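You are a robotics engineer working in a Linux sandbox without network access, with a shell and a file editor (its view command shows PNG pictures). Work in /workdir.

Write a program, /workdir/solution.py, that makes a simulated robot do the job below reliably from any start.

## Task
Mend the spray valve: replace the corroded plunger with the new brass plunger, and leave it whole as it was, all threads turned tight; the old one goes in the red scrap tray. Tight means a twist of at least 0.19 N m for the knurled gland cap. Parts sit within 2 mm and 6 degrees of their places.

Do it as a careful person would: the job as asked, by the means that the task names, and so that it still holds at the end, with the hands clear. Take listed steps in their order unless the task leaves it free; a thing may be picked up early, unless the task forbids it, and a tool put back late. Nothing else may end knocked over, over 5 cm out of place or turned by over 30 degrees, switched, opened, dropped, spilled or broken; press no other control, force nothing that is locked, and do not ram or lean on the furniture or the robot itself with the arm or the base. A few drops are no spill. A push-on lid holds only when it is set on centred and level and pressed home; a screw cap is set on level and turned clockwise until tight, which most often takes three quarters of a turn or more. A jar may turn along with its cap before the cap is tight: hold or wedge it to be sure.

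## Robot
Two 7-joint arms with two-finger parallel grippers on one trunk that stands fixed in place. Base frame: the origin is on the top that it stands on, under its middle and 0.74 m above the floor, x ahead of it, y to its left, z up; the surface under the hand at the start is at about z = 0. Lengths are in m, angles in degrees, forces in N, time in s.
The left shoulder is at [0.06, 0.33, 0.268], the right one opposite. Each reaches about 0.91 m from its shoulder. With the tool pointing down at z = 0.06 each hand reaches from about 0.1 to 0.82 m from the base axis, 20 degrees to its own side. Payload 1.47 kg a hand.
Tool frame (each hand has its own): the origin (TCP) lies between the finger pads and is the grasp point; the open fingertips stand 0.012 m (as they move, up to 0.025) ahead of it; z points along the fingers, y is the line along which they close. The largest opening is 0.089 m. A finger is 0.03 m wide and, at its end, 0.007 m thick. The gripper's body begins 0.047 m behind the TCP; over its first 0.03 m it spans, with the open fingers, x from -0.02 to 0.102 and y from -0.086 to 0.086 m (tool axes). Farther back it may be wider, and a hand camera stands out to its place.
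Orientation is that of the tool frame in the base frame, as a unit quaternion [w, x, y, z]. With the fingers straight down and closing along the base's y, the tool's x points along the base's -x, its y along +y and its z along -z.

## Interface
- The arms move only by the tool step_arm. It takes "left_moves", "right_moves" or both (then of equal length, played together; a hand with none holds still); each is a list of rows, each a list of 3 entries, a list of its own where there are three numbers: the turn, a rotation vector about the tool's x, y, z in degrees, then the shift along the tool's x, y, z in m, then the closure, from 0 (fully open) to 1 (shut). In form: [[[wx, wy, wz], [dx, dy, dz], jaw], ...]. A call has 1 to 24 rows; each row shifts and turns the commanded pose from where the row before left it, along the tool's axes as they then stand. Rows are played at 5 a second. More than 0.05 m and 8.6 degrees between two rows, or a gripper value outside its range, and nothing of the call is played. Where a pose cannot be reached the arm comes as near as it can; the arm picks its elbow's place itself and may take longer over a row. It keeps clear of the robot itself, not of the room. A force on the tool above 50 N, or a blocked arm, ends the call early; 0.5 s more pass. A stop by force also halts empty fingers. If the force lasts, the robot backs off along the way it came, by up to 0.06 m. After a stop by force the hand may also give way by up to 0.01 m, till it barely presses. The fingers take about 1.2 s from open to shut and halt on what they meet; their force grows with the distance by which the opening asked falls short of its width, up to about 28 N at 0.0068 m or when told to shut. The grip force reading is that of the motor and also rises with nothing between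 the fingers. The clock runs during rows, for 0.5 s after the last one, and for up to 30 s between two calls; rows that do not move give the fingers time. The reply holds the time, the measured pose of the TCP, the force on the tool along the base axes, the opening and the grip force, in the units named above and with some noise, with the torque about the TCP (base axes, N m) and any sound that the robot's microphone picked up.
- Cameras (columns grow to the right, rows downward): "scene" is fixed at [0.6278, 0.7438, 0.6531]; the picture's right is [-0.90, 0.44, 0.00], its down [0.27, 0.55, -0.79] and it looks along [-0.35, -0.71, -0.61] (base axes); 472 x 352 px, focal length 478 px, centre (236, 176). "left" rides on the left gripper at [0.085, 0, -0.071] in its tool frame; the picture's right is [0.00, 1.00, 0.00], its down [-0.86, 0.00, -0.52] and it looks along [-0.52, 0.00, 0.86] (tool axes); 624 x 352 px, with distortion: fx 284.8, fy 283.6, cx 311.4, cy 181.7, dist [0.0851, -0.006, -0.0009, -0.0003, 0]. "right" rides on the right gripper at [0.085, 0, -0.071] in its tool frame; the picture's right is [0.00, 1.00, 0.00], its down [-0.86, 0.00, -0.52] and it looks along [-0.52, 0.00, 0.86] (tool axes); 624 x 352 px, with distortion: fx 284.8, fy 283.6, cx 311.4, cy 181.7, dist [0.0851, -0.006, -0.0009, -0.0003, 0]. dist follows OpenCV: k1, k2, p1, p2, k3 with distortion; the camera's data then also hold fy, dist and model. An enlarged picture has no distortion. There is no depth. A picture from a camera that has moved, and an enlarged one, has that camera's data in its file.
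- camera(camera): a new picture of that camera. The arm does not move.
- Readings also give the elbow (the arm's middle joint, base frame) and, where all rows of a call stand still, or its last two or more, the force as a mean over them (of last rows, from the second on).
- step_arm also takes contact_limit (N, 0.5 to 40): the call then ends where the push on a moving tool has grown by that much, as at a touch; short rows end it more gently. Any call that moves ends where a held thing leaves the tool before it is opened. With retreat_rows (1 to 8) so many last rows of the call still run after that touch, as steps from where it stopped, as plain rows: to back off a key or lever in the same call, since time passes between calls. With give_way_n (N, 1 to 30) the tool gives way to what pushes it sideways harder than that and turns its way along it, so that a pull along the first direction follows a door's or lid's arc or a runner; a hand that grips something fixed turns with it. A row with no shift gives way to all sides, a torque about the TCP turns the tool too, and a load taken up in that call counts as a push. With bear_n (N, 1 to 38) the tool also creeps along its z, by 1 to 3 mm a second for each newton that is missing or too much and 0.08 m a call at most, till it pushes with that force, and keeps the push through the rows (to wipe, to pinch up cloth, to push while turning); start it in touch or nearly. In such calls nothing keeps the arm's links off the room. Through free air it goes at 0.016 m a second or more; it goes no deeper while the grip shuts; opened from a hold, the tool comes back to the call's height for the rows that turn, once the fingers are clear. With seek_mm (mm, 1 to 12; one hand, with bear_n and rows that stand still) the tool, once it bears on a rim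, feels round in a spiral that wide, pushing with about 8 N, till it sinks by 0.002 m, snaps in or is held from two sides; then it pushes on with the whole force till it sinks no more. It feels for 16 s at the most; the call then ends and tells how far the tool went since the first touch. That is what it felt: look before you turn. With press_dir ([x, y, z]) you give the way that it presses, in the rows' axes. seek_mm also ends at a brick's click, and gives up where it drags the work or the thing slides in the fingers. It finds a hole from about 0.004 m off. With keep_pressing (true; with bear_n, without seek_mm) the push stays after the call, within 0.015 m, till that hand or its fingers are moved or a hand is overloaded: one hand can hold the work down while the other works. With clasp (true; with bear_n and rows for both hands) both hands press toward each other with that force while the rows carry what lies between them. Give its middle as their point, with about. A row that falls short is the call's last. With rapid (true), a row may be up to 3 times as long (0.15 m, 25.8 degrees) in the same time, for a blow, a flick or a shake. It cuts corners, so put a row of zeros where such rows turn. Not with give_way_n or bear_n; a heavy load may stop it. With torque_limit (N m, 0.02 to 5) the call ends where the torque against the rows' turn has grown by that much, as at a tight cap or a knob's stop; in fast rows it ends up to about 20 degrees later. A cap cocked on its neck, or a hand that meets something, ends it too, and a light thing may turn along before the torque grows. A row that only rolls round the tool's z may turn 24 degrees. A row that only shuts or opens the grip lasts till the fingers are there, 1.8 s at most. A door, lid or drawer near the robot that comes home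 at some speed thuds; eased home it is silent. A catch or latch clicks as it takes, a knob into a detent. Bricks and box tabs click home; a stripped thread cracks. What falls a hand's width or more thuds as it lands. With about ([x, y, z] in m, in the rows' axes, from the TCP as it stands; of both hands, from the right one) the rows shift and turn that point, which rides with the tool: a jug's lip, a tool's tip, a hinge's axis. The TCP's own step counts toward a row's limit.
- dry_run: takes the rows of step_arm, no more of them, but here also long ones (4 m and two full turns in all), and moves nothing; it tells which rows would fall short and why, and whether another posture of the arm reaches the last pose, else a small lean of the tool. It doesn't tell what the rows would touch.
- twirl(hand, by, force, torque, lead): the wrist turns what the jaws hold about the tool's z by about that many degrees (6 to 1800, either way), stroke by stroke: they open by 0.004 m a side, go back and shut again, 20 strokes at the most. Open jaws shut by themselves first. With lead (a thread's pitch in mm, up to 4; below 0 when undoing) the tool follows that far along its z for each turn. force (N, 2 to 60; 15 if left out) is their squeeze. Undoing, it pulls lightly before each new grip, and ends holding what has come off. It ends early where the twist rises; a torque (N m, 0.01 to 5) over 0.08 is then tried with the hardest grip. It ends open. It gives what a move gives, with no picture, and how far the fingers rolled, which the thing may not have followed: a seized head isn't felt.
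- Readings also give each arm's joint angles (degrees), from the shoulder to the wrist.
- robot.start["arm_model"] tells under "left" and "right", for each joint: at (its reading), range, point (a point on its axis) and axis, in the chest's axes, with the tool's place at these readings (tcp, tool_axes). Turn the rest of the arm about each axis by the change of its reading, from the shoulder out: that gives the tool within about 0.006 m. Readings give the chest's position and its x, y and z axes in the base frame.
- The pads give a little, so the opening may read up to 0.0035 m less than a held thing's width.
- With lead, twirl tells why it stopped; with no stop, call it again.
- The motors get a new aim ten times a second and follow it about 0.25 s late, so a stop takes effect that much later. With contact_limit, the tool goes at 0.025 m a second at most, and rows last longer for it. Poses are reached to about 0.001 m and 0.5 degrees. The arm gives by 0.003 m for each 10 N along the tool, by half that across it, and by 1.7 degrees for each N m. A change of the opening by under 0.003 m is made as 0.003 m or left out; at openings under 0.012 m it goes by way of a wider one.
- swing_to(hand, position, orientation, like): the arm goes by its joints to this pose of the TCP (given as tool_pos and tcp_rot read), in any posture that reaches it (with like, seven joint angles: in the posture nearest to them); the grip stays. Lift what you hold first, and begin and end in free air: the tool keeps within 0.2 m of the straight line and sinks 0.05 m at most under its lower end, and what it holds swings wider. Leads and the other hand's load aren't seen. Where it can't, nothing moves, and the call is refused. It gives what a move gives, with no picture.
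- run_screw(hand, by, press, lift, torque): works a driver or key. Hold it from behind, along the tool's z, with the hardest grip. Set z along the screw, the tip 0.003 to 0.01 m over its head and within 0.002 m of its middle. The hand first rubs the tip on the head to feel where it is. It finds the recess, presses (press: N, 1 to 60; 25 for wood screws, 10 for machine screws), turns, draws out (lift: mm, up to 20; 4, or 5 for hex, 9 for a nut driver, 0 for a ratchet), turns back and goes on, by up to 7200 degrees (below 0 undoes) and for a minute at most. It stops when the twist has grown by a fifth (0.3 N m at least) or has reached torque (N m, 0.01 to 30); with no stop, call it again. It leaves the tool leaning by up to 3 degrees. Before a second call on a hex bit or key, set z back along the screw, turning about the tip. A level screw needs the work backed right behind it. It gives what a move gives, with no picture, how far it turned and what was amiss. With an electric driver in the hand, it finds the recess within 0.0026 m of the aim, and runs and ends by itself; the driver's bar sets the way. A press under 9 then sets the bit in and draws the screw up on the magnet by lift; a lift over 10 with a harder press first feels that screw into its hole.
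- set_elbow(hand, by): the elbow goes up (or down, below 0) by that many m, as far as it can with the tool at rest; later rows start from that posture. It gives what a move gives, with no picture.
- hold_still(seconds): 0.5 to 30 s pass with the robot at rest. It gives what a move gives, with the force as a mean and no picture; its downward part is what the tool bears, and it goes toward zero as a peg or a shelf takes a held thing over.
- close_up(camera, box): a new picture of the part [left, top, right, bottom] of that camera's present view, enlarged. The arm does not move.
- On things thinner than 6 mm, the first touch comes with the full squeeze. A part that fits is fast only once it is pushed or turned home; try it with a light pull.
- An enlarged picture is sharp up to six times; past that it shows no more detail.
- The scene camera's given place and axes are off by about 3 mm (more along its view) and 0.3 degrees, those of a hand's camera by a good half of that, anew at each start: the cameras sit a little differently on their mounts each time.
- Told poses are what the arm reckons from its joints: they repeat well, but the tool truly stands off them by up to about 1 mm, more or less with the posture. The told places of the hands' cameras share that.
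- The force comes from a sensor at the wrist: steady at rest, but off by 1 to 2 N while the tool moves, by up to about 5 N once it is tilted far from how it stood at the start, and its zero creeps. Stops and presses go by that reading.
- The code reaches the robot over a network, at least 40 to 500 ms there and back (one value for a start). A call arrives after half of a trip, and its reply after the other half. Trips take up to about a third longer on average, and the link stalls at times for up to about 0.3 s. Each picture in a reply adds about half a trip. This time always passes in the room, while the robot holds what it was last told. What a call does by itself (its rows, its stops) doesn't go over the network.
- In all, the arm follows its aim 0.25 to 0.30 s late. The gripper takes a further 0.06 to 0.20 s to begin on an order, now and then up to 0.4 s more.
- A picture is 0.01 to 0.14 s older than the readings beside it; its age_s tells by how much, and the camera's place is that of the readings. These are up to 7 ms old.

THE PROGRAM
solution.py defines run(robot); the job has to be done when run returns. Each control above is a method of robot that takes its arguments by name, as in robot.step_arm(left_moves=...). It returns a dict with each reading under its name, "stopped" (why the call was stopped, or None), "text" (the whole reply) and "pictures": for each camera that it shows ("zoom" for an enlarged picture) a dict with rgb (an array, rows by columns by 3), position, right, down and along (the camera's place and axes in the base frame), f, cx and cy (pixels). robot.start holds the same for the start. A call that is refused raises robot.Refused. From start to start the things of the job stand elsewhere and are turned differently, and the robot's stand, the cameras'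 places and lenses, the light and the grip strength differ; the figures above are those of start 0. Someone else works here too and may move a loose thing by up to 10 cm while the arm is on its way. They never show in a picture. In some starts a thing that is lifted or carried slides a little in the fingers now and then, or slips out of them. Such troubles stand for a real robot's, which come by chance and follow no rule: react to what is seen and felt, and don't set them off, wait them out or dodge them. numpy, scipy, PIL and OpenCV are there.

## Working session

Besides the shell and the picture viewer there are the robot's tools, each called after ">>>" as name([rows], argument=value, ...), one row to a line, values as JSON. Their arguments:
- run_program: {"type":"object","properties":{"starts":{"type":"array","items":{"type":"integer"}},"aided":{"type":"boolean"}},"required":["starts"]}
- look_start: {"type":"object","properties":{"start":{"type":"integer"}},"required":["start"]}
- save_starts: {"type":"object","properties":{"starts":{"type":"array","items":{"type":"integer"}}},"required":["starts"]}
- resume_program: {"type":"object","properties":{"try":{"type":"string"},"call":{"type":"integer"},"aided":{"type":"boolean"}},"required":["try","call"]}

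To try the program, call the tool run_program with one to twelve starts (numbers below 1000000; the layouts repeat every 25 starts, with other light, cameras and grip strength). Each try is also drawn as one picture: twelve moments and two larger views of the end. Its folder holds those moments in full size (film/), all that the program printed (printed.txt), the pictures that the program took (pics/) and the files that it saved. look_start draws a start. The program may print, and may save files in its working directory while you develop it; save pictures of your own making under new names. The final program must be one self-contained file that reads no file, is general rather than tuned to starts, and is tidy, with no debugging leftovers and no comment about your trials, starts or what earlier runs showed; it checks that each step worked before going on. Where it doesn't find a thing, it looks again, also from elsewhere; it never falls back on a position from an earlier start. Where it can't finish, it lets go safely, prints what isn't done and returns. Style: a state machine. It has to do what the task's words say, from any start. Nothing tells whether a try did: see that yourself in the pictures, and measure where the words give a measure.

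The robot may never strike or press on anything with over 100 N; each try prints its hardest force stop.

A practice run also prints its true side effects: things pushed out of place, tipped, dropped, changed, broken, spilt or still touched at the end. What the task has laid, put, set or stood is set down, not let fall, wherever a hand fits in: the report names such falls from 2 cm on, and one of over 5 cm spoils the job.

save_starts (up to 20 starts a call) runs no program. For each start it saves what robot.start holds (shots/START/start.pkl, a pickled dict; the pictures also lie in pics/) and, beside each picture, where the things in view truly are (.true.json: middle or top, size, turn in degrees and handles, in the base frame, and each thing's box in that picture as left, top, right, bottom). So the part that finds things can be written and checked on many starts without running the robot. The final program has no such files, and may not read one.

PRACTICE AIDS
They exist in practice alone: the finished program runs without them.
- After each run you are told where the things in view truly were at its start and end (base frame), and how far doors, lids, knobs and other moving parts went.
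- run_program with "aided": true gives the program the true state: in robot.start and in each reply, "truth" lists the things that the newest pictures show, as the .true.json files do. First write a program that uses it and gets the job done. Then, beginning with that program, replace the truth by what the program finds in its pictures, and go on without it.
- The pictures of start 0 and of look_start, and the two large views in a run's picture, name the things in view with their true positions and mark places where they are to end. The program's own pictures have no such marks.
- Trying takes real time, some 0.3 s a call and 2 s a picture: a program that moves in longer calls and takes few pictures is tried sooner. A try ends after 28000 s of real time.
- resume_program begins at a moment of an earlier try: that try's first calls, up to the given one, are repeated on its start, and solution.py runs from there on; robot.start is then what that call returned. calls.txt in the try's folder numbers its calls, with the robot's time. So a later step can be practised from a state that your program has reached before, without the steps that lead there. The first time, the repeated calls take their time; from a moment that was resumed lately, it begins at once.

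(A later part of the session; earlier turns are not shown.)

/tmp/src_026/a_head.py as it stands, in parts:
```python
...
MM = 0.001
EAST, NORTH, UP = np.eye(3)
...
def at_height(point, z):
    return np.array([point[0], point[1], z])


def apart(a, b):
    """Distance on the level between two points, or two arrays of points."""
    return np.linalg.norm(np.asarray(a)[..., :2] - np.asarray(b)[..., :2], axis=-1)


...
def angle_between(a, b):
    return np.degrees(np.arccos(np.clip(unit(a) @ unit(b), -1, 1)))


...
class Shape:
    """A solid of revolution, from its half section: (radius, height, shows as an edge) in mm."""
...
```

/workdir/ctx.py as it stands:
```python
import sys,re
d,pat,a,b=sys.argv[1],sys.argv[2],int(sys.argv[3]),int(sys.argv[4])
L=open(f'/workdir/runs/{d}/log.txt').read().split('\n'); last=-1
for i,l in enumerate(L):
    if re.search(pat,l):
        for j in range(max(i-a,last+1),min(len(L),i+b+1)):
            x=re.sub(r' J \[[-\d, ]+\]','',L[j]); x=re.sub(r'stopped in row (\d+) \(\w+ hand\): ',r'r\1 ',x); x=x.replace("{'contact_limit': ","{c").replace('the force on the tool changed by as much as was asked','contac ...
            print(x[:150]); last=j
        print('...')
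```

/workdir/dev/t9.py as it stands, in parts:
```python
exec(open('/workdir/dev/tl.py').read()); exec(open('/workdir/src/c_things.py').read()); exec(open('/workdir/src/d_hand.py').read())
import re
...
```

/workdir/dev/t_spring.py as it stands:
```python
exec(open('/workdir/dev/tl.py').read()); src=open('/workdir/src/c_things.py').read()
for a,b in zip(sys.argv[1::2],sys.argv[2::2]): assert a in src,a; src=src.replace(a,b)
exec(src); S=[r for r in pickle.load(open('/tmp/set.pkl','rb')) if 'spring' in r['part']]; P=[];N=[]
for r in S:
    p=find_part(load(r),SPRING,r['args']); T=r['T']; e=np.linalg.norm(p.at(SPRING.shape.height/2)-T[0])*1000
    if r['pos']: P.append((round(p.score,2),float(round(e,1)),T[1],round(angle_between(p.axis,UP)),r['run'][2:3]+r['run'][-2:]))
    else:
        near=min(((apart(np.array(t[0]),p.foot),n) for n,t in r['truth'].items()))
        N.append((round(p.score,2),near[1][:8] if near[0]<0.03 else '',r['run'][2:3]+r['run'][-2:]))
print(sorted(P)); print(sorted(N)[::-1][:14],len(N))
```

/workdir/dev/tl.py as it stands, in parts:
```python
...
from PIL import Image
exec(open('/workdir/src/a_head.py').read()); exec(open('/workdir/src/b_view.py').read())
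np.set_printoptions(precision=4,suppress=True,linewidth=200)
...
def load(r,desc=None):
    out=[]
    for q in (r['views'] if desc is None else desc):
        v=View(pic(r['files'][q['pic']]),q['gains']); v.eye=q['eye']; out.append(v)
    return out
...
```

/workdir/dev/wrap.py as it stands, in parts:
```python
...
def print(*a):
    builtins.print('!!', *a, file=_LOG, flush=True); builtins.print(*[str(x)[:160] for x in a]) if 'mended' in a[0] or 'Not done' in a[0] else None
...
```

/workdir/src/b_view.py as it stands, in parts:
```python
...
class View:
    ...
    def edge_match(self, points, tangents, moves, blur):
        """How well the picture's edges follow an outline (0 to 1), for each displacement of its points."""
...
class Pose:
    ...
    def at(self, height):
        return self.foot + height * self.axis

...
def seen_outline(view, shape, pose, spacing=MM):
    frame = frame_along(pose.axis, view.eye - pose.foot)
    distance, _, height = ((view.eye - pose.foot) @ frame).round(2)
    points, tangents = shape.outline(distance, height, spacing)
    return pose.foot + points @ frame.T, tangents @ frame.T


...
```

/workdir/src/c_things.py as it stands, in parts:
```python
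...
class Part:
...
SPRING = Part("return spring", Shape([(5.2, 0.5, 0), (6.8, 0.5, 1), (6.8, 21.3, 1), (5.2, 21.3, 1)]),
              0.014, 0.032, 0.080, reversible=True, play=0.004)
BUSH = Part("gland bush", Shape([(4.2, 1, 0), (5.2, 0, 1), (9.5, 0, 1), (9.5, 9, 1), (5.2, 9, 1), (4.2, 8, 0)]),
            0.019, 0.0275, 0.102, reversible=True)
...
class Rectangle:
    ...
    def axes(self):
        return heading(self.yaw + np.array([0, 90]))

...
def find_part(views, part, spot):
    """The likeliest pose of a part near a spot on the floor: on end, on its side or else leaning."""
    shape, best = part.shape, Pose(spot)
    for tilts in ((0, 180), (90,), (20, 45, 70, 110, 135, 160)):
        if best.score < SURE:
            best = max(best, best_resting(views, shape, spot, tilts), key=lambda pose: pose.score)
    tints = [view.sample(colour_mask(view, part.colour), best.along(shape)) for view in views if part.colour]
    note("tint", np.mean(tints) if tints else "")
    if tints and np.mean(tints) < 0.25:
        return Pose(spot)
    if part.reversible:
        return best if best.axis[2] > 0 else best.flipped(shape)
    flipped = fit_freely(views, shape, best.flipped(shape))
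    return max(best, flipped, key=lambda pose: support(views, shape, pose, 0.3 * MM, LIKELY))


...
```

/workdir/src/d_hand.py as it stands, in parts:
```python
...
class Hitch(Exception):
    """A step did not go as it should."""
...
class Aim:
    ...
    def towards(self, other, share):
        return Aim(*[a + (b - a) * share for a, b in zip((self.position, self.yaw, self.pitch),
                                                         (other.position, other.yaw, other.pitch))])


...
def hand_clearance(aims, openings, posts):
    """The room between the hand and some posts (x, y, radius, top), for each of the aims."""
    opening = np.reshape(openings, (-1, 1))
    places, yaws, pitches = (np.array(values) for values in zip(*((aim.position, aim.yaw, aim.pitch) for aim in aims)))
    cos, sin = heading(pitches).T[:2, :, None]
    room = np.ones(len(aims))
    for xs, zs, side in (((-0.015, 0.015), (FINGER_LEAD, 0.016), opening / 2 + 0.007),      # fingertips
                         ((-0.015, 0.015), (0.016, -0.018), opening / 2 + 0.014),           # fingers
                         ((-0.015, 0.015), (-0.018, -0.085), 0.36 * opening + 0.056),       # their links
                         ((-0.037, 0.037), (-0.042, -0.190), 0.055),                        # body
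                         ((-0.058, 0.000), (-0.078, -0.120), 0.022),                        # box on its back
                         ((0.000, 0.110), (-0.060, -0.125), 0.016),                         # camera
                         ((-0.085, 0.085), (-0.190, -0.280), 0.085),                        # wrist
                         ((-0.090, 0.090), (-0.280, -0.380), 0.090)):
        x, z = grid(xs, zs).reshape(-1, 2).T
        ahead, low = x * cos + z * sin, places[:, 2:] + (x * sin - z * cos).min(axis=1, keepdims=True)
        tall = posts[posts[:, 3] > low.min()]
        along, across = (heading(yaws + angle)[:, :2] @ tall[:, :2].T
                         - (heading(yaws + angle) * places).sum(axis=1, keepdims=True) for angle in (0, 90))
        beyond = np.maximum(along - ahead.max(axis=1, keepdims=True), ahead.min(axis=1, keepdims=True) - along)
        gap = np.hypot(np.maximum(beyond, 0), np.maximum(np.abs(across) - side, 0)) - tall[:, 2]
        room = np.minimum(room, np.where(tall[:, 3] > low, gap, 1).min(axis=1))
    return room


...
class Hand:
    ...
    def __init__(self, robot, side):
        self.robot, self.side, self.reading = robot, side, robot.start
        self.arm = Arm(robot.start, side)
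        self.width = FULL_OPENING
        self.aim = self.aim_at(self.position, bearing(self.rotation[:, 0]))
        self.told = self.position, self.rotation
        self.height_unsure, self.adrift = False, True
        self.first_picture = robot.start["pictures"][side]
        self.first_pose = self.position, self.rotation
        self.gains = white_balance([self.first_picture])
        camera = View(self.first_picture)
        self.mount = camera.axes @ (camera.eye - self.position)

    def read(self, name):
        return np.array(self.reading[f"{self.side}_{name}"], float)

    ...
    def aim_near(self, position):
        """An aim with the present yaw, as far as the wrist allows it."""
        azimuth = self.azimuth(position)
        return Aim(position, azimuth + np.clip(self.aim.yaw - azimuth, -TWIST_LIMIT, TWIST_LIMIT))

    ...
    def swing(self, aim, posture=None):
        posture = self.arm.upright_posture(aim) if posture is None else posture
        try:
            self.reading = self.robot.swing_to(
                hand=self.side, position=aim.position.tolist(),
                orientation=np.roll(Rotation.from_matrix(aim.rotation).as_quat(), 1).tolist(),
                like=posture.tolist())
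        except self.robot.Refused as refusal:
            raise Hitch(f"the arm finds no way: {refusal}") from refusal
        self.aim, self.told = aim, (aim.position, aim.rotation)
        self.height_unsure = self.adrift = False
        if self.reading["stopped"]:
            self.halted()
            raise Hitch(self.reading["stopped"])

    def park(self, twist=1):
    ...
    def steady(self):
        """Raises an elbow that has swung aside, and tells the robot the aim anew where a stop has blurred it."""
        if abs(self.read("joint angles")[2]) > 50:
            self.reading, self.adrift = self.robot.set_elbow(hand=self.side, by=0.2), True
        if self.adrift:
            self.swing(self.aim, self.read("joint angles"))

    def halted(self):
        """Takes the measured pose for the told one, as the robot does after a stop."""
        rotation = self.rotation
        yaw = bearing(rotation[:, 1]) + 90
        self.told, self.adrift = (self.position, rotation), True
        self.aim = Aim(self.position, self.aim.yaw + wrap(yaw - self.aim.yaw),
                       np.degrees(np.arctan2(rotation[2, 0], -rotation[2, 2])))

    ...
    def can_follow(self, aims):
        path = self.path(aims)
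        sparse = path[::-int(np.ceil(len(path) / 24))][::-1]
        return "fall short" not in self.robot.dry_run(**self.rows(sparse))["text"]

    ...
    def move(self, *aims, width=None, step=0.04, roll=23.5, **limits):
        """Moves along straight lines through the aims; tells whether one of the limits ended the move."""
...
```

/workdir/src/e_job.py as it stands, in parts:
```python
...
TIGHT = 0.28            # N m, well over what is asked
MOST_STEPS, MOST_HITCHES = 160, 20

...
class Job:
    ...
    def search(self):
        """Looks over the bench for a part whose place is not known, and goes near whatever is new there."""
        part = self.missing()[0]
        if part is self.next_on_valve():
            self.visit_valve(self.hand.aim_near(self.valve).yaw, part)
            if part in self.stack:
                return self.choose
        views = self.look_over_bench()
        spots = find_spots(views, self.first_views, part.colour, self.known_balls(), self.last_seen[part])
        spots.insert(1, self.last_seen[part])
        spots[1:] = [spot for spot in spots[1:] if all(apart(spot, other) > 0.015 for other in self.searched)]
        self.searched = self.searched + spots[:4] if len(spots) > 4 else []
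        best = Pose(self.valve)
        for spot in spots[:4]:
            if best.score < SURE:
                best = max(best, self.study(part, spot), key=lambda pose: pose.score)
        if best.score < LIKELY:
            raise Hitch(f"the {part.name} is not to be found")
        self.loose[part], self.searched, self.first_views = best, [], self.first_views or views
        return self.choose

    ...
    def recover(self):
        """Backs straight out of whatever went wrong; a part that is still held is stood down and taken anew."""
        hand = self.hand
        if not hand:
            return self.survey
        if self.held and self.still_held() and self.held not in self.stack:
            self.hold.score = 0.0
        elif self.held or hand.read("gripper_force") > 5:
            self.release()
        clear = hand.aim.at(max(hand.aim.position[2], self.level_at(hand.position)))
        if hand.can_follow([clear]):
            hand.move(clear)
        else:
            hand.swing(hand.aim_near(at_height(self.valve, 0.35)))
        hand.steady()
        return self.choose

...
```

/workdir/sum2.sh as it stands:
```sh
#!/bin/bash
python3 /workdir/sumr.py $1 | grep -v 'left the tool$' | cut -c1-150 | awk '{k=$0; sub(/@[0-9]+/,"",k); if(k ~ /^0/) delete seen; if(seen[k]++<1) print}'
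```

```bash
cd /workdir && cat > dev/t_spring3.py <<'E'
exec(open('/workdir/dev/tl.py').read()); exec(open('/workdir/src/c_things.py').read())
S=[r for r in pickle.load(open('/tmp/set.pkl','rb')) if 'spring' in r['part']]
CO=Shape([(5.2, 0.5, 0), *[(6.8, z, 1) for z in np.linspace(0.5, 21.3, 20)], (5.2, 21.3, 1)])
out=[]
for r in S:
    V=load(r); p=find_part(V,SPRING,r['args']); T=r['T']; e=np.linalg.norm(p.at(SPRING.shape.height/2)-T[0])*1000
    if p.score<0.15: continue
    m=lambda sh,b: np.mean([v.edge_match(*seen_outline(v,sh,p),0,b*MM) for v in V])
    near=min(((apart(np.array(t[0]),p.foot),n) for n,t in r['truth'].items()))
    out.append((e<4,round(p.score,2),round(angle_between(p.axis,UP)),r['run'][-2:],near[1][:8] if near[0]<0.04 else p.foot.round(2),'sil',[round(float(m(SPRING.shape,b)),2) for b in (0.5,0.8,1.2)],'coil',[round(float(m(CO,b)),2) for b in (0.1,0.4,0.6)]))
for o in sorted(out,key=lambda o:o[:2]): print(*o)
E
timeout 500 python3 dev/t_spring3.py
```

```text
False 0.15 49 83 knurled  sil [0.19, 0.22, 0.24] coil [0.04, 0.06, 0.06]
False 0.19 38 78 gland bu sil [0.23, 0.24, 0.23] coil [0.09, 0.09, 0.09]
False 0.2 83 90 return s sil [0.17, 0.17, 0.18] coil [0.01, -0.0, -0.02]
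False 0.21 31 83 gland bu sil [0.25, 0.32, 0.33] coil [0.07, 0.08, 0.09]
False 0.21 70 90 [0.17 0.06 0.  ] sil [0.19, 0.16, 0.1] coil [0.08, 0.08, 0.08]
False 0.22 85 90 [0.26 0.3  0.01] sil [0.16, 0.16, 0.15] coil [0.02, -0.0, -0.02]
False 0.22 86 90 [0.26 0.3  0.01] sil [0.22, 0.21, 0.18] coil [0.05, 0.04, 0.03]
False 0.24 90 82 blue pus sil [0.29, 0.3, 0.27] coil [0.06, 0.06, 0.06]
False 0.25 87 90 blue pus sil [0.28, 0.27, 0.26] coil [0.07, 0.07, 0.06]
False 0.27 81 90 [0.14 0.11 0.  ] sil [0.26, 0.28, 0.28] coil [0.01, -0.01, -0.04]
False 0.29 90 58 blue pus sil [0.29, 0.32, 0.32] coil [0.04, 0.03, 0.02]
True 0.22 81 90 return s sil [0.23, 0.19, 0.16] coil [0.14, 0.11, 0.04]
True 0.23 82 90 return s sil [0.22, 0.17, 0.11] coil [0.15, 0.1, 0.01]
True 0.23 83 90 return s sil [0.21, 0.16, 0.11] coil [0.16, 0.11, 0.03]
True 0.25 81 90 return s sil [0.15, 0.07, -0.01] coil [0.16, 0.12, 0.02]
True 0.28 89 78 return s sil [0.26, 0.23, 0.18] coil [0.2, 0.21, 0.17]
True 0.3 88 78 return s sil [0.32, 0.27, 0.22] coil [0.23, 0.23, 0.19]
True 0.33 89 83 return s sil [0.34, 0.27, 0.19] coil [0.26, 0.26, 0.21]
True 0.34 89 58 return s sil [0.36, 0.34, 0.32] coil [0.26, 0.24, 0.18]
True 0.34 88 58 return s sil [0.35, 0.32, 0.31] coil [0.24, 0.22, 0.16]
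True 0.34 89 82 return s sil [0.35, 0.33, 0.29] coil [0.28, 0.26, 0.19]
True 0.36 89 83 return s sil [0.33, 0.26, 0.2] coil [0.3, 0.31, 0.26]
True 0.45 1 50 return s sil [0.44, 0.33, 0.28] coil [0.42, 0.34, 0.21]
True 0.48 0 85 return s sil [0.51, 0.4, 0.31] coil [0.4, 0.31, 0.22]
True 0.53 1 58 return s sil [0.61, 0.58, 0.56] coil [0.43, 0.4, 0.33]
True 0.54 1 56 return s sil [0.6, 0.58, 0.57] coil [0.44, 0.42, 0.35]
True 0.54 0 65 return s sil [0.61, 0.62, 0.6] coil [0.39, 0.39, 0.35]
True 0.55 0 81 return s sil [0.62, 0.59, 0.58] coil [0.45, 0.43, 0.36]
True 0.55 1 83 return s sil [0.62, 0.62, 0.6] coil [0.47, 0.46, 0.43]
True 0.56 0 74 return s sil [0.6, 0.56, 0.55] coil [0.43, 0.41, 0.34]
True 0.56 0 78 return s sil [0.63, 0.6, 0.58] coil [0.41, 0.39, 0.33]
True 0.56 1 87 return s sil [0.61, 0.55, 0.5] coil [0.43, 0.41, 0.34]
```

```bash
cd /workdir && python3 - <<'E'
def sub(f,a,b):
    s=open(f).read(); assert s.count(a)==1,(f,a,s.count(a)); open(f,'w').write(s.replace(a,b))
B,C,D,J='src/b_view.py','src/c_things.py','src/d_hand.py','src/e_job.py'
sub(D,'''        gap = np.hypot(np.maximum(beyond, 0), np.maximum(np.abs(across) - side, 0)) - tall[:, 2]
''','''        beside = np.abs(across) - side
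        gap = np.where((beyond > 0) & (beside > 0), np.hypot(beyond, beside), np.maximum(beyond, beside)) - tall[:, 2]
''')
sub(C,'''BUSH = Part(''','''COILS = Shape([(5.2, 0.5, 0), *[(6.8, z, 1) for z in np.linspace(0.5, 21.3, 20)], (5.2, 21.3, 1)])
BUSH = Part(''')
sub(C,'''    if part.reversible:
        return best if''','''    if part is SPRING:      # its outline is ragged; the wire's edges tell more, though they fill under half of it
        best.score = 2.3 * np.mean([view.edge_match(*seen_outline(view, COILS, best), 0, 0.1 * MM) for view in views])
    if part.reversible:
        return best if''')
sub(J,'''        spots.insert(1, self.last_seen[part])
''','''        spots = [spot for spot in spots if (self.leaflet.centre - spot) @ self.leaflet.axes[0] > WALL_MARGIN]
        spots.insert(1, self.last_seen[part])
''')
sub(J,'''MOST_STEPS,''','''WALL_MARGIN = 0.07      # the hand keeps that far before the leaflet's ridge, since the wall is right behind
MOST_STEPS,''')
sub(J,'''        if hand.can_follow([clear]):
            hand.move(clear)
        else:
            hand.swing(hand.aim_near(at_height(self.valve, 0.35)))
        hand.steady()
''','''        hand.cramped = hand.cramped or not hand.can_follow([clear])
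        if not hand.cramped or hand.can_follow([clear]):
            hand.move(clear)
        if hand.cramped:
            home = hand.aim_near(at_height(self.valve, 0.35))
            with suppress(Hitch):
                hand.move(clear.towards(home, 0.25))
            hand.swing(home)
        hand.steady()
''')
sub(J,'''        hand.cramped = hand.cramped or not hand.can_follow([clear])
        if not hand.cramped or hand.can_follow([clear]):
            hand.move(clear)
        if hand.cramped:
''','''        free = hand.can_follow([clear])
        if free:
            hand.move(clear)
        if hand.cramped or not free:
''')
sub(D,'''        self.height_unsure, self.adrift = False, True
''','''        self.height_unsure, self.adrift, self.cramped = False, True, False
''')
sub(D,'''        except self.robot.Refused as refusal:
''','''        except self.robot.Refused as refusal:
            self.cramped = True
''')
sub(D,'''        self.height_unsure = self.adrift = False
''','''        self.height_unsure = self.adrift = self.cramped = False
''')
sub(D,'''            self.halted()
            raise Hitch(stopped or "the arm fell short of its aim")''','''            self.halted()
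            self.cramped = not stopped
            raise Hitch(stopped or "the arm fell short of its aim")''')
E
./mk.sh dev/inject.py; python3 dev/t_spring.py; grep -h '# bench' runs/027_start8[34589]/log.txt | uniq | head; python3 ctx.py 027_start85 'INJECT blue' 3 3 | cut -c1-200;  grep 'T blue' runs/027_start85/log.txt | tail -3
```

```text
1598 solution.py
[(np.float32(0.06), 30.8, 90, 83, '790'), (np.float32(0.1), 31.1, 90, 85, '790'), (np.float32(0.12), 31.4, 90, 86, '790'), (np.float32(0.32), 2.6, 90, 81, '790'), (np.float32(0.35), 2.1, 90, 82, '790'), (np.float32(0.37), 2.1, 90, 83, '790'), (np.float32(0.41), 1.3, 90, 81, '790'), (np.float32(0.5), 0.4, 90, 89, '678'), (np.float32(0.54), 0.3, 90, 88, '678'), (np.float32(0.54), 0.6, 90, 88, '358'), (np.float32(0.59), 0.6, 90, 89, '358'), (np.float32(0.6), 0.1, 90, 89, '783'), (np.float32(0.63), 0.5, 90, 89, '682'), (np.float32(0.69), 0.7, 90, 89, '783'), (np.float32(0.91), 0.6, 0, 0, '565'), (np.float32(0.92), 1.0, 0, 0, '785'), (np.float32(0.94), 0.9, 0, 0, '678'), (np.float32(0.97), 0.8, 0, 1, '150'), (np.float32(0.99), 0.8, 0, 0, '674'), (np.float32(0.99), 0.8, 180, 1, '358'), (np.float32(1.0), 1.1, 0, 1, '787'), (np.float32(1.02), 0.4, 0, 1, '456'), (np.float32(1.04), 0.7, 0, 0, '781')]
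[(np.float32(1.1), 'return s', '783'), (np.float32(0.21), 'gland bu', '678'), (np.float32(0.18), '', '790'), (np.float32(0.17), 'gland bu', '783'), (np.float32(0.15), 'knurled ', '358'), (np.float32(0.15), 'blue pus', '790'), (np.float32(0.14), 'blue pus', '682'), (np.float32(0.13), 'blue pus', '358'), (np.float32(0.12), '', '790'), (np.float32(0.11), 'knurled ', '682'), (np.float32(0.11), '', '682'), (np.float32(0.09), 'knurled ', '783'), (np.float32(0.09), '', '790'), (np.float32(0.09), '', '790')] 26
  # bench 216.0 [0.5734 0.0333 0.    ] -37.9192 0.8909
  # bench 239.0 [0.5628 0.0739 0.    ] -41.279 0.6121
  # bench 233.0 [0.5993 0.0611 0.    ] -39.3171 0.8081
  # bench 232.0 [0.5993 0.0611 0.    ] -39.3171 0.8081
  # bench 233.0 [0.5993 0.0611 0.    ] -39.3171 0.8081
  # bench 232.0 [0.5993 0.0611 0.    ] -39.3171 0.8081
  # bench 233.0 [0.5993 0.0611 0.    ] -39.3171 0.8081
  # bench 232.0 [0.5993 0.0611 0.    ] -39.3171 0.8081
  # bench 233.0 [0.5993 0.0611 0.    ] -39.3171 0.8081
  # bench 232.0 [0.5993 0.0611 0.    ] -39.3171 0.8081
      T blue push cap [-0.038, 0.187, 0.013] 99 162.0
309 step_ l 1  t452.8/755 [0.3834, 0.1453, 0.1774] F [-0.2, 0.1, 0.1] T -0.01 op 0.0152 0.0  
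      T blue push cap [-0.205, 0.228, -0.053] 72 -81.0
!! INJECT blue push cap [0.3834, 0.1453, 0.1774]
!! put_on: the held thing left the tool
== recover blue push cap 4
310 step_ l 1  t454.3/757 [0.3834, 0.1453, 0.1774] F [-0.2, -0.1, 0.0] T -0.01 op 0.0293 0.0  heard: thud, thud
...
      T blue push cap [-0.205, 0.228, -0.053] 72 -81.0
!! INJECT blue push cap [0.3834, 0.1453, 0.1774]
      T blue push cap [-0.297, 0.401, -0.731] 180 18.0
```

>>> run_program(starts=[71,73,83,84,86,90,91,92,93,94,95,96], aided=true)

```text
start 71: the program ran to its end; ended at 592 s after 377 calls; force stops 0; side effects: none; picture: runs/028_start71/film.png
truly, at the start (base frame, m): clamped spray head middle [0.191, 0.116, 0.041], turned -92.0 degrees; new brass plunger middle [0.311, 0.342, 0.035], turned -94.0 degrees; blue push cap middle [0.193, 0.166, 0.129], turned -92.0 degrees; knurled gland cap middle [0.193, 0.166, 0.094], turned -92.0 degrees; valve scrap top [0.24, -0.1, 0.004], turned -90.0 degrees; spray valve leaflet middle [0.496, 0.076, 0.133], turned -89.0 degrees; yellow parts tray middle [0.249, 0.387, 0.007], turned -94.0 degrees; red scrap tray middle [0.24, -0.1, 0.007], turned -90.0 degrees; torch middle [0.53, 0.59, 0.022], turned -70.0 degrees
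truly, at the end (base frame, m): clamped spray head middle [0.191, 0.116, 0.041], turned -92.0 degrees; new brass plunger middle [0.192, 0.166, 0.101], turned -94.0 degrees; return spring middle [0.192, 0.166, 0.091], turned -163.0 degrees; gland bush middle [0.192, 0.166, 0.107], turned -91.0 degrees; blue push cap middle [0.192, 0.166, 0.129], turned -73.0 degrees; knurled gland cap middle [0.192, 0.166, 0.094], turned 118.0 degrees; corroded plunger middle [0.264, -0.1, 0.01], turned -140.0 degrees; valve scrap top [0.24, -0.1, 0.004], turned -90.0 degrees; red scrap tray middle [0.24, -0.1, 0.007], turned -90.0 degrees; spray valve leaflet middle [0.496, 0.076, 0.133], turned -89.0 degrees; insulating tape middle [0.52, -0.27, 0.01], turned -90.0 degrees
The valve is mended and the corroded plunger is in the scrap tray.

start 73: the program ran to its end; ended at 1427 s after 1103 calls; force stops 0; side effects: valve spring on the floor; picture: runs/028_start73/film.png
truly, at the start (base frame, m): clamped spray head middle [0.334, 0.122, 0.041], turned -139.0 degrees; new brass plunger middle [0.504, 0.29, 0.035], turned -144.0 degrees; blue push cap middle [0.371, 0.155, 0.129], turned -139.0 degrees; knurled gland cap middle [0.371, 0.155, 0.094], turned -139.0 degrees; valve scrap top [0.17, -0.028, 0.004], turned -135.0 degrees; spray valve leaflet middle [0.53, 0.006, 0.133], turned -145.0 degrees; red scrap tray middle [0.17, -0.028, 0.007], turned -135.0 degrees; yellow parts tray middle [0.498, 0.366, 0.007], turned -144.0 degrees
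truly, at the end (base frame, m): clamped spray head middle [0.334, 0.122, 0.041], turned -139.0 degrees; new brass plunger middle [0.371, 0.154, 0.101], turned -144.0 degrees; gland bush middle [0.419, 0.393, 0.009], turned -107.0 degrees; blue push cap middle [0.479, 0.334, 0.013], turned -138.0 degrees; knurled gland cap middle [0.529, 0.419, 0.026], turned -58.0 degrees; corroded plunger middle [0.196, -0.052, 0.035], turned -150.0 degrees; valve scrap top [0.17, -0.028, 0.004], turned -135.0 degrees; spray valve leaflet middle [0.53, 0.006, 0.133], turned -145.0 degrees; yellow parts tray middle [0.498, 0.366, 0.007], turned -144.0 degrees; red scrap tray middle [0.17, -0.028, 0.007], turned -135.0 degrees
Not done: the return spring is not on the valve; the gland bush is not on the valve; the knurled gland cap is not on the valve; the blue push cap is not on the valve

start 83: the program ran to its end; ended at 408 s after 333 calls; force stops 0; side effects: none; picture: runs/028_start83/film.png
truly, at the start (base frame, m): clamped spray head middle [0.302, 0.154, 0.041], turned -144.0 degrees; new brass plunger middle [0.487, 0.303, 0.035], turned -130.0 degrees; blue push cap middle [0.343, 0.183, 0.129], turned -144.0 degrees; knurled gland cap middle [0.343, 0.183, 0.094], turned -144.0 degrees; valve scrap top [0.17, -0.028, 0.004], turned -135.0 degrees; yellow parts tray middle [0.462, 0.376, 0.007], turned -130.0 degrees; spray valve leaflet middle [0.57, 0.039, 0.133], turned -127.0 degrees; red scrap tray middle [0.17, -0.028, 0.007], turned -135.0 degrees
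truly, at the end (base frame, m): clamped spray head middle [0.302, 0.154, 0.041], turned -144.0 degrees; new brass plunger middle [0.342, 0.183, 0.101], turned -129.0 degrees; return spring middle [0.467, 0.37, 0.011], turned -136.0 degrees; gland bush middle [0.378, 0.384, 0.009], turned -100.0 degrees; blue push cap middle [0.435, 0.314, 0.013], turned -140.0 degrees; knurled gland cap middle [0.478, 0.426, 0.026], turned -85.0 degrees; corroded plunger middle [0.187, -0.044, 0.035], turned -135.0 degrees; valve scrap top [0.17, -0.028, 0.004], turned -135.0 degrees; yellow parts tray middle [0.464, 0.375, 0.007], turned -130.0 degrees; spray valve leaflet middle [0.57, 0.039, 0.133], turned -127.0 degrees
Not done: the return spring is not on the valve; the gland bush is not on the valve; the knurled gland cap is not on the valve; the blue push cap is not on the valve

start 84: the program ran to its end; ended at 468 s after 375 calls; force stops 0; side effects: none; picture: runs/028_start84/film.png
truly, at the start (base frame, m): clamped spray head middle [0.311, 0.134, 0.041], turned -121.0 degrees; new brass plunger middle [0.516, 0.304, 0.035], turned -119.0 degrees; blue push cap middle [0.336, 0.177, 0.129], turned -121.0 degrees; knurled gland cap middle [0.336, 0.177, 0.094], turned -121.0 degrees; valve scrap top [0.17, -0.028, 0.004], turned -135.0 degrees; spray valve leaflet middle [0.558, 0.067, 0.133], turned -130.0 degrees; yellow parts tray middle [0.478, 0.371, 0.007], turned -119.0 degrees
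truly, at the end (base frame, m): clamped spray head middle [0.311, 0.134, 0.041], turned -121.0 degrees; new brass plunger middle [0.337, 0.177, 0.101], turned -119.0 degrees; return spring middle [0.479, 0.371, 0.011], turned -34.0 degrees; gland bush middle [0.514, 0.404, 0.009], turned -115.0 degrees; blue push cap middle [0.438, 0.443, 0.013], turned -35.0 degrees; knurled gland cap middle [0.424, 0.345, 0.026], turned -49.0 degrees; corroded plunger middle [0.187, -0.062, 0.035], turned -153.0 degrees; valve scrap top [0.17, -0.028, 0.004], turned -135.0 degrees; yellow parts tray middle [0.478, 0.371, 0.007], turned -119.0 degrees; spray valve leaflet middle [0.558, 0.067, 0.133], turned -130.0 degrees
Not done: the return spring is not on the valve; the gland bush is not on the valve; the knurled gland cap is not on the valve; the blue push cap is not on the valve

start 86: the program ran to its end; ended at 497 s after 302 calls; force stops 0; side effects: none; picture: runs/028_start86/film.png
truly, at the start (base frame, m): clamped spray head middle [0.289, -0.24, 0.041], turned -91.0 degrees; new brass plunger middle [0.249, -0.011, 0.035], turned -115.0 degrees; blue push cap middle [0.29, -0.19, 0.129], turned -91.0 degrees; knurled gland cap middle [0.29, -0.19, 0.094], turned -91.0 degrees; valve scrap top [0.29, -0.45, 0.004], turned -90.0 degrees; spray valve leaflet middle [0.525, -0.189, 0.133], turned -93.0 degrees; red scrap tray middle [0.29, -0.45, 0.007], turned -90.0 degrees; torch middle [0.58, 0.24, 0.022], turned -70.0 degrees; yellow parts tray middle [0.207, 0.053, 0.007], turned -115.0 degrees
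truly, at the end (base frame, m): clamped spray head middle [0.289, -0.24, 0.041], turned -91.0 degrees; new brass plunger middle [0.29, -0.189, 0.101], turned -121.0 degrees; return spring middle [0.29, -0.19, 0.091], turned 176.0 degrees; gland bush middle [0.273, -0.139, 0.019], turned -100.0 degrees; blue push cap middle [0.181, 0.12, 0.013], turned -122.0 degrees; knurled gland cap middle [0.192, 0.045, 0.026], turned -76.0 degrees; corroded plunger middle [0.279, -0.45, 0.035], turned -89.0 degrees; valve scrap top [0.29, -0.45, 0.004], turned -90.0 degrees; spray valve leaflet middle [0.525, -0.189, 0.133], turned -93.0 degrees; yellow parts tray middle [0.207, 0.053, 0.007], turned -115.0 degrees; red scrap tray middle [0.29, -0.45, 0.007], turned -90.0 degrees
Not done: the gland bush is not on the valve; the knurled gland cap is not on the valve; the blue push cap is not on the valve

start 90: the program ran to its end; ended at 579 s after 357 calls; force stops 0; side effects: none; picture: runs/028_start90/film.png
truly, at the start (base frame, m): clamped spray head middle [0.24, 0.182, 0.041], turned -125.0 degrees; new brass plunger middle [0.342, 0.433, 0.035], turned -85.0 degrees; blue push cap middle [0.268, 0.223, 0.129], turned -125.0 degrees; knurled gland cap middle [0.268, 0.223, 0.094], turned -125.0 degrees; valve scrap top [0.29, -0.05, 0.004], turned -90.0 degrees; spray valve leaflet middle [0.535, 0.182, 0.133], turned -85.0 degrees; red scrap tray middle [0.29, -0.05, 0.007], turned -90.0 degrees; yellow parts tray middle [0.274, 0.468, 0.007], turned -85.0 degrees; insulating tape middle [0.57, -0.22, 0.01], turned -90.0 degrees; torch middle [0.58, 0.64, 0.022], turned -70.0 degrees
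truly, at the end (base frame, m): clamped spray head middle [0.24, 0.182, 0.041], turned -125.0 degrees; return spring middle [0.269, 0.224, 0.091], turned 19.0 degrees; gland bush middle [0.269, 0.224, 0.107], turned -162.0 degrees; blue push cap middle [0.269, 0.223, 0.129], turned -108.0 degrees; knurled gland cap middle [0.268, 0.223, 0.094], turned 36.0 degrees; corroded plunger middle [0.276, -0.049, 0.035], turned -121.0 degrees; valve scrap top [0.29, -0.05, 0.004], turned -90.0 degrees; red scrap tray middle [0.29, -0.05, 0.007], turned -90.0 degrees; spray valve leaflet middle [0.535, 0.182, 0.133], turned -85.0 degrees; insulating tape middle [0.57, -0.22, 0.01], turned -90.0 degrees
The valve is mended and the corroded plunger is in the scrap tray.

start 91: the program ran to its end; ended at 418 s after 323 calls; force stops 0; side effects: none; picture: runs/028_start91/film.png
truly, at the start (base frame, m): clamped spray head middle [0.321, -0.181, 0.041], turned -59.0 degrees; new brass plunger middle [0.436, 0.096, 0.035], turned -81.0 degrees; blue push cap middle [0.295, -0.139, 0.129], turned -59.0 degrees; knurled gland cap middle [0.295, -0.139, 0.094], turned -59.0 degrees; valve scrap top [0.34, -0.4, 0.004], turned -90.0 degrees; spray valve leaflet middle [0.609, -0.15, 0.133], turned -90.0 degrees; yellow parts tray middle [0.366, 0.125, 0.007], turned -81.0 degrees; red scrap tray middle [0.34, -0.4, 0.007], turned -90.0 degrees
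truly, at the end (base frame, m): clamped spray head middle [0.321, -0.181, 0.041], turned -59.0 degrees; new brass plunger middle [0.397, 0.02, 0.015], turned -30.0 degrees; return spring middle [0.375, 0.188, 0.015], turned -119.0 degrees; gland bush middle [0.392, 0.142, 0.009], turned -43.0 degrees; blue push cap middle [0.317, 0.152, 0.013], turned -64.0 degrees; knurled gland cap middle [0.332, 0.066, 0.026], turned 20.0 degrees; yellow parts tray middle [0.366, 0.126, 0.007], turned -81.0 degrees; spray valve leaflet middle [0.609, -0.15, 0.133], turned -90.0 degrees; torch middle [0.63, 0.29, 0.022], turned -70.0 degrees
Not done: the new brass plunger is not on the valve; the return spring is not on the valve; the gland bush is not on the valve; the knurled gland cap is not on the valve;

start 92: the program ran to its end; ended at 503 s after 342 calls; force stops 0; side effects: none; picture: runs/028_start92/film.png
truly, at the start (base frame, m): clamped spray head middle [0.361, -0.194, 0.041], turned -147.0 degrees; new brass plunger middle [0.435, 0.041, 0.035], turned -84.0 degrees; blue push cap middle [0.403, -0.166, 0.129], turned -147.0 degrees; knurled gland cap middle [0.403, -0.166, 0.094], turned -147.0 degrees; valve scrap top [0.34, -0.4, 0.004], turned -90.0 degrees; red scrap tray middle [0.34, -0.4, 0.007], turned -90.0 degrees; yellow parts tray middle [0.366, 0.074, 0.007], turned -84.0 degrees; spray valve leaflet middle [0.609, -0.15, 0.133], turned -90.0 degrees
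truly, at the end (base frame, m): clamped spray head middle [0.361, -0.194, 0.041], turned -147.0 degrees; new brass plunger middle [0.403, -0.167, 0.101], turned -85.0 degrees; blue push cap middle [0.404, -0.166, 0.129], turned -146.0 degrees; knurled gland cap middle [0.403, -0.166, 0.094], turned -18.0 degrees; corroded plunger middle [0.352, -0.401, 0.035], turned -160.0 degrees; valve scrap top [0.34, -0.4, 0.004], turned -90.0 degrees; red scrap tray middle [0.34, -0.4, 0.007], turned -90.0 degrees; spray valve leaflet middle [0.609, -0.15, 0.133], turned -90.0 degrees; insulating tape middle [0.62, -0.57, 0.01], turned -90.0 degrees
The valve is mended and the corroded plunger is in the scrap tray.

start 93: the program ran to its end; ended at 724 s after 460 calls; force stops 0; side effects: none; picture: runs/028_start93/film.png
truly, at the start (base frame, m): clamped spray head middle [0.369, 0.089, 0.041], turned -134.0 degrees; new brass plunger middle [0.518, 0.302, 0.035], turned -118.0 degrees; blue push cap middle [0.403, 0.125, 0.129], turned -134.0 degrees; knurled gland cap middle [0.403, 0.125, 0.094], turned -134.0 degrees; valve scrap top [0.17, -0.028, 0.004], turned -135.0 degrees; yellow parts tray middle [0.479, 0.368, 0.007], turned -118.0 degrees; spray valve leaflet middle [0.566, 0.025, 0.133], turned -137.0 degrees; red scrap tray middle [0.17, -0.028, 0.007], turned -135.0 degrees
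truly, at the end (base frame, m): clamped spray head middle [0.369, 0.089, 0.041], turned -134.0 degrees; return spring middle [0.404, 0.124, 0.091], turned 76.0 degrees; gland bush middle [0.404, 0.124, 0.107], turned -143.0 degrees; blue push cap middle [0.404, 0.125, 0.129], turned -62.0 degrees; knurled gland cap middle [0.403, 0.125, 0.094], turned -38.0 degrees; corroded plunger middle [0.187, -0.045, 0.01], turned 174.0 degrees; valve scrap top [0.169, -0.028, 0.004], turned -135.0 degrees; red scrap tray middle [0.169, -0.028, 0.007], turned -135.0 degrees; insulating tape middle [0.248, -0.346, 0.01], turned -135.0 degrees; spray valve leaflet middle [0.566, 0.025, 0.133], turned -137.0 degrees
The valve is mended and the corroded plunger is in the scrap tray.

start 94: the program ran to its end; ended at 401 s after 308 calls; force stops 0; side effects: valve worn was dropped, not set down; picture: runs/028_start94/film.png
truly, at the start (base frame, m): clamped spray head middle [0.354, 0.115, 0.041], turned -152.0 degrees; new brass plunger middle [0.489, 0.283, 0.035], turned -141.0 degrees; blue push cap middle [0.398, 0.138, 0.129], turned -152.0 degrees; knurled gland cap middle [0.398, 0.138, 0.094], turned -152.0 degrees; valve scrap top [0.17, -0.028, 0.004], turned -135.0 degrees; spray valve leaflet middle [0.572, 0.023, 0.133], turned -136.0 degrees; yellow parts tray middle [0.479, 0.359, 0.007], turned -141.0 degrees
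truly, at the end (base frame, m): clamped spray head middle [0.354, 0.115, 0.041], turned -152.0 degrees; new brass plunger middle [0.447, 0.218, 0.006], turned 18.0 degrees; return spring middle [0.387, 0.375, 0.015], turned 169.0 degrees; gland bush middle [0.437, 0.335, 0.009], turned -171.0 degrees; blue push cap middle [0.424, 0.406, 0.013], turned -127.0 degrees; knurled gland cap middle [0.518, 0.389, 0.026], turned -76.0 degrees; corroded plunger middle [0.219, -0.049, 0.01], turned 164.0 degrees; valve scrap top [0.17, -0.028, 0.004], turned -135.0 degrees; spray valve leaflet middle [0.572, 0.023, 0.133], turned -136.0 degrees; yellow parts tray middle [0.479, 0.359, 0.007], turned -141.0 degrees
Not done: the new brass plunger is not on the valve; the return spring is not on the valve; the gland bush is not on the valve; the knurled gland cap is not on the valve;

start 95: the program ran to its end; ended at 658 s after 422 calls; force stops 0; side effects: none; picture: runs/028_start95/film.png
truly, at the start (base frame, m): clamped spray head middle [0.388, -0.242, 0.041], turned -78.0 degrees; new brass plunger middle [0.414, 0.008, 0.035], turned -84.0 degrees; blue push cap middle [0.378, -0.193, 0.129], turned -78.0 degrees; knurled gland cap middle [0.378, -0.193, 0.094], turned -78.0 degrees; valve scrap top [0.34, -0.45, 0.004], turned -90.0 degrees; yellow parts tray middle [0.345, 0.04, 0.007], turned -84.0 degrees; spray valve leaflet middle [0.584, -0.235, 0.133], turned -90.0 degrees; red scrap tray middle [0.34, -0.45, 0.007], turned -90.0 degrees; torch middle [0.63, 0.24, 0.022], turned -70.0 degrees
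truly, at the end (base frame, m): clamped spray head middle [0.388, -0.242, 0.041], turned -78.0 degrees; new brass plunger middle [0.378, -0.193, 0.101], turned -108.0 degrees; blue push cap middle [0.378, -0.193, 0.129], turned -74.0 degrees; knurled gland cap middle [0.378, -0.193, 0.094], turned 8.0 degrees; corroded plunger middle [0.353, -0.45, 0.035], turned -113.0 degrees; valve scrap top [0.34, -0.45, 0.004], turned -90.0 degrees; red scrap tray middle [0.34, -0.45, 0.007], turned -90.0 degrees; spray valve leaflet middle [0.584, -0.235, 0.133], turned -90.0 degrees; insulating tape middle [0.62, -0.62, 0.01], turned -90.0 degrees
The valve is mended and the corroded plunger is in the scrap tray.

start 96: the program ran to its end; ended at 644 s after 403 calls; force stops 0; side effects: none; picture: runs/028_start96/film.png
truly, at the start (base frame, m): clamped spray head middle [0.191, 0.116, 0.041], turned -92.0 degrees; new brass plunger middle [0.311, 0.342, 0.035], turned -94.0 degrees; blue push cap middle [0.193, 0.166, 0.129], turned -92.0 degrees; knurled gland cap middle [0.193, 0.166, 0.094], turned -92.0 degrees; valve scrap top [0.24, -0.1, 0.004], turned -90.0 degrees; spray valve leaflet middle [0.496, 0.076, 0.133], turned -89.0 degrees; yellow parts tray middle [0.249, 0.387, 0.007], turned -94.0 degrees; red scrap tray middle [0.24, -0.1, 0.007], turned -90.0 degrees
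truly, at the end (base frame, m): clamped spray head middle [0.191, 0.116, 0.041], turned -92.0 degrees; new brass plunger middle [0.192, 0.166, 0.101], turned -93.0 degrees; blue push cap middle [0.193, 0.166, 0.129], turned -69.0 degrees; knurled gland cap middle [0.192, 0.166, 0.094], turned -5.0 degrees; corroded plunger middle [0.253, -0.1, 0.035], turned -98.0 degrees; valve scrap top [0.24, -0.1, 0.004], turned -90.0 degrees; red scrap tray middle [0.24, -0.1, 0.007], turned -90.0 degrees; spray valve leaflet middle [0.496, 0.076, 0.133], turned -89.0 degrees; insulating tape middle [0.52, -0.27, 0.01], turned -90.0 degrees
The valve is mended and the corroded plunger is in the scrap tray.
```

```bash
cd /workdir && ./sum2.sh 028 | cut -c1-170 | grep -v '^      slide' | grep -v 'REFUSED' | head -90; for s in 83 84 86 91 94; do echo $s; grep -E '# study' runs/028_start$s/log.txt | tail -1; grep -c 'no way for' runs/028_start$s/log.txt; done
```

```text
028_start71 calls 377 OK
      @158 !! INJECT corroded plunger [0.2281, -0.0349, 0.1591]
      @279 !! pick_up: the fingers met something on the way to the gland bush
028_start73 calls 1103 UNFINISHED
      @49 !! INJECT blue push cap [0.4971, 0.3668, 0.1168]
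      @178 !! INJECT return spring [0.4267, 0.2472, 0.166]
      @279 !! search: the return spring is not to be found
      @676 !! search: the arm fell short of its aim
      @1084 !! pick_up: there is no way for the hand to take or leave the return spring
      @1103 !! Not done: the return spring is not on the valve; the gland bush is not on the valve; the knurled gland cap is not on the valve;
028_start83 calls 333 UNFINISHED
      @49 !! INJECT blue push cap [0.4629, 0.3738, 0.1179]
      @160 !! INJECT return spring [0.4628, 0.3738, 0.1222]
      @255 !! set_down: there is no way for the hand to take or leave the return spring
      @333 !! Not done: the return spring is not on the valve; the gland bush is not on the valve; the knurled gland cap is not on the valve;
028_start84 calls 375 UNFINISHED
      @184 STOP the left tool went since the first touch: [0.0003, 0.001, -0.0097] stopped in row 2 (left hand): it sank 
      @201 !! INJECT return spring [0.3685, 0.2296, 0.1826]
      @293 !! set_down: there is no way for the hand to take or leave the return spring
      @375 !! Not done: the return spring is not on the valve; the gland bush is not on the valve; the knurled gland cap is not on the valve;
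028_start86 calls 302 UNFINISHED
      @54 !! INJECT blue push cap [0.1804, 0.1198, 0.0562]
      @146 !! INJECT gland bush [0.2534, -0.0722, 0.1481]
      @263 !! pick_up: there is no way for the hand to take or leave the gland bush
      @302 !! Not done: the gland bush is not on the valve; the knurled gland cap is not on the valve; the blue push cap is not on the valve
028_start90 calls 357 OK
      @136 !! INJECT return spring [0.2727, 0.3954, 0.1399]
028_start91 calls 323 UNFINISHED
      @155 !! INJECT corroded plunger [0.2959, -0.1384, 0.2039]
      @197 !! INJECT new brass plunger [0.331, -0.0801, 0.2034]
      @251 STOP stopped in row 1 (right hand): the held thing left the tool; the commanded pose is now the measured one
      @251 !! pick_up: stopped in row 1 (right hand): the held thing left the tool; the commanded pose is now the measured one
      @273 !! pick_up: the fingers missed the new brass plunger
      @288 !! pick_up: there is no way for the hand to take or leave the new brass plunger
      @323 !! Not done: the new brass plunger is not on the valve; the return spring is not on the valve; the gland bush is not on the valve;
028_start92 calls 342 OK
      @56 !! INJECT blue push cap [0.3157, 0.1043, 0.1165]
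      @168 !! INJECT return spring [0.3882, -0.0629, 0.1682]
028_start93 calls 460 OK
      @168 !! INJECT corroded plunger [0.1995, -0.0078, 0.1502]
      @272 !! INJECT return spring [0.4192, 0.2439, 0.1494]
028_start94 calls 308 UNFINISHED
      @159 !! INJECT corroded plunger [0.1713, -0.0277, 0.1424]
      @205 !! INJECT new brass plunger [0.3977, 0.138, 0.2036]
      @256 !! pick_up: the fingers missed the new brass plunger
      @271 !! pick_up: there is no way for the hand to take or leave the new brass plunger
      @308 !! Not done: the new brass plunger is not on the valve; the return spring is not on the valve; the gland bush is not on the valve;
028_start95 calls 422 OK
      @140 !! INJECT return spring [0.2758, -0.0159, 0.0908]
      @211 !! INJECT new brass plunger [0.3782, -0.1941, 0.2038]
028_start96 calls 403 OK
      @204 !! INJECT return spring [0.2051, 0.1948, 0.1833]
      @348 !! INJECT blue push cap [0.2319, 0.2997, 0.1273]
83
  # study return spring [0.4168 0.3458 0.0111] tilt 89 144 0.62979317
19
84
  # study return spring [0.508  0.3492 0.0111] tilt 86 56 0.5825395
20
86
  # study gland bush [ 0.273  -0.1392  0.0179] tilt 1 -164 0.6525
19
91
  # study new brass plunger [0.398  0.0213 0.0136] tilt 81 51 0.4502
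17
94
  # study new brass plunger [0.4467 0.2174 0.005 ] tilt 93 109 0.5203
18
```

```bash
cd /workdir && for s in 83 84; do python3 ctx.py 028_start$s 'no way' 22 1 | grep -vE 'dry_run|close_up' | head -24 | cut -c1-170; done; for s in 91 94; do grep -E '^!!|# (study|aim|grip)|T new' runs/028_start$s/log.txt | cut -c1-130 | sed -n '/INJECT new/,/no way/p' ; done
```

```text
  # cpu find_part 2.1
  # study return spring [0.4168 0.3458 0.0111] tilt 89 144 0.62979317
  # aim [0.4046 0.3546 0.0339] 144 -25 rank 1 room 0.0098 merit 0.0666
249 step_ l 1  t320.7/597 [0.4171, 0.3455, 0.115] F [0.0, -0.1, -0.3] T 0.01 op 0.0888 0.1  
250 step_ l 11  t324.5/601 [0.4045, 0.3545, 0.0524] F [-0.6, -0.4, -0.2] T 0.06 op 0.0283 0.0  
251 step_ l 1 {c4} t325.9/603 [0.405, 0.3544, 0.0333] F [-0.8, -0.3, -0.2] T 0.06 op 0.0283 0.0  
252 step_ l 1  t327.1/607 [0.4049, 0.3544, 0.0333] F [-0.7, -0.5, 0.2] T 0.04 op 0.0139 18.2  
      T gland bush [0.377, 0.384, 0.008] 0 -100.0
      T knurled gland cap [0.477, 0.427, 0.026] 0 -85.0
      T yellow parts tray [0.463, 0.376, 0.007] 0 -130.0
  # grip return spring 0.0139 18.2 [ 0.9015  0.     -0.4327]
253 step_ l 1  t328.0/609 [0.4043, 0.3542, 0.0531] F [-0.4, -0.6, -0.4] T 0.05 op 0.0139 18.9  
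      T return spring [0.417, 0.346, 0.031] 90 -125.0
      T gland bush [0.377, 0.384, 0.009] 0 -100.0
== set_down return spring 1
254 step_ l 2  t329.2/612 [0.4048, 0.3546, 0.1233] F [-0.4, -0.2, -0.3] T 0.03 op 0.0139 18.0  
      T return spring [0.417, 0.346, 0.101] 90 -124.0
255 step_ l 8  t331.5/617 [0.4613, 0.374, 0.1228] F [0.1, 0.0, -0.2] T 0.01 op 0.0139 18.4  
      T return spring [0.465, 0.371, 0.096] 65 164.0
256 camera left
  # tray yellow [0.465 0.373 0.004] 50.0 0.6936
!! set_down: there is no way for the hand to take or leave the return spring
== recover return spring 1
...
  # tint 
  # cpu find_part 2.0
  # study return spring [0.508  0.3492 0.0111] tilt 86 56 0.5825395
  # aim [0.5119 0.355  0.0339] 56 -25 rank 1 room 0.0114 merit 0.0645
286 step_ l 1  t371.1/670 [0.5077, 0.3495, 0.1147] F [0.2, 0.0, -0.2] T -0.01 op 0.0887 0.1  
287 step_ l 24  t377.5/678 [0.5109, 0.3549, 0.115] F [0.2, 0.1, -0.3] T -0.01 op 0.028 0.0  
288 step_ l 5  t379.2/680 [0.5114, 0.3545, 0.0534] F [0.2, 0.3, 0.5] T -0.01 op 0.028 0.0  
289 step_ l 1 {c4} t380.6/681 [0.5113, 0.3551, 0.0335] F [0.3, -0.1, -0.1] T -0.03 op 0.028 0.0  
290 step_ l 1  t382.6/685 [0.5113, 0.3552, 0.0335] F [0.2, -0.2, 0.2] T -0.02 op 0.014 22.8  
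  # grip return spring 0.014 22.8 [ 0.873   0.     -0.4877]
291 step_ l 1  t383.4/687 [0.5116, 0.3543, 0.0534] F [0.0, -0.5, -0.3] T -0.03 op 0.014 22.7  
      T return spring [0.508, 0.35, 0.031] 90 -35.0
== set_down return spring 1
292 step_ l 2  t384.4/688 [0.511, 0.3548, 0.1189] F [-0.2, 0.3, -0.3] T -0.01 op 0.014 22.3  
      T return spring [0.508, 0.35, 0.096] 90 -35.0
293 step_ l 8  t386.7/692 [0.4776, 0.3688, 0.1183] F [0.3, -0.2, 0.0] T 0.0 op 0.014 22.7  
      T return spring [0.479, 0.372, 0.095] 66 21.0
294 camera left
      T return spring [0.48, 0.372, 0.095] 66 21.0
  # tray yellow [0.476 0.366 0.004] 62.0 0.7783
!! set_down: there is no way for the hand to take or leave the return spring
== recover return spring 1
...
296 step_ l 1  t389.2/699 [0.4778, 0.3688, 0.1183] F [0.5, -0.2, -0.2] T -0.01 op 0.014 23.0  
!! INJECT new brass plunger [0.331, -0.0801, 0.2034]
!! put_on: the held thing left the tool
  # study new brass plunger [0.382  0.0255 0.0148] tilt 78 76 0.4652
  # aim [0.3804 0.0191 0.0454] 76 25 rank 1 room 0.0113 merit 0.0025
  # study new brass plunger [0.382  0.0251 0.0144] tilt 78 75 0.4532
  # aim [0.3803 0.0187 0.0454] 75 25 rank 1 room 0.0108 merit -0.0026
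      T new brass plunger [0.386, 0.023, 0.016] 73 -23.0
!! pick_up: stopped in row 1 (right hand): the held thing left the tool; the commanded pose is now the measured one
      T new brass plunger [0.391, 0.022, 0.016] 74 -9.0
  # aim [0.3824 0.0265 0.0454] 75 25 rank 1 room 0.0028 merit -0.0002
  # study new brass plunger [0.3924 0.0237 0.0138] tilt 79 66 0.4537
  # aim [0.3898 0.0177 0.0454] 66 25 rank 1 room 0.0007 merit -0.0108
      T new brass plunger [0.392, 0.023, 0.016] 74 -13.0
  # grip new brass plunger 0.0 22.7 [0.9699 0.     0.2436]
!! pick_up: the fingers missed the new brass plunger
      T new brass plunger [0.397, 0.02, 0.015] 76 -30.0
  # aim [0.3898 0.0177 0.0454] 66 25 rank 1 room 0.0007 merit -0.0108
  # study new brass plunger [0.398  0.0213 0.0136] tilt 81 51 0.4502
!! pick_up: there is no way for the hand to take or leave the new brass plunger
!! INJECT new brass plunger [0.3977, 0.138, 0.2036]
!! put_on: the held thing left the tool
  # study new brass plunger [0.4549 0.221  0.018 ] tilt 97 54 0.4926
  # aim [0.4621 0.231  0.0414] 54 0 rank 1 room 0.0383 merit 0.0118
  # study new brass plunger [0.4547 0.221  0.018 ] tilt 97 54 0.5054
  # aim [0.4682 0.2397 0.0454] 54 -25 rank 1 room 0.0135 merit 0.0418
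      T new brass plunger [0.456, 0.222, 0.019] 100 92.0
  # grip new brass plunger 0.0 20.0 [ 0.9506 -0.     -0.3105]
!! pick_up: the fingers missed the new brass plunger
      T new brass plunger [0.464, 0.215, 0.017] 72 25.0
      T new brass plunger [0.447, 0.218, 0.006] 95 18.0
  # aim [0.4635 0.2332 0.0454] 54 -25 rank 1 room 0.014 merit 0.0394
  # study new brass plunger [0.4467 0.2174 0.005 ] tilt 93 109 0.5203
!! pick_up: there is no way for the hand to take or leave the new brass plunger
```

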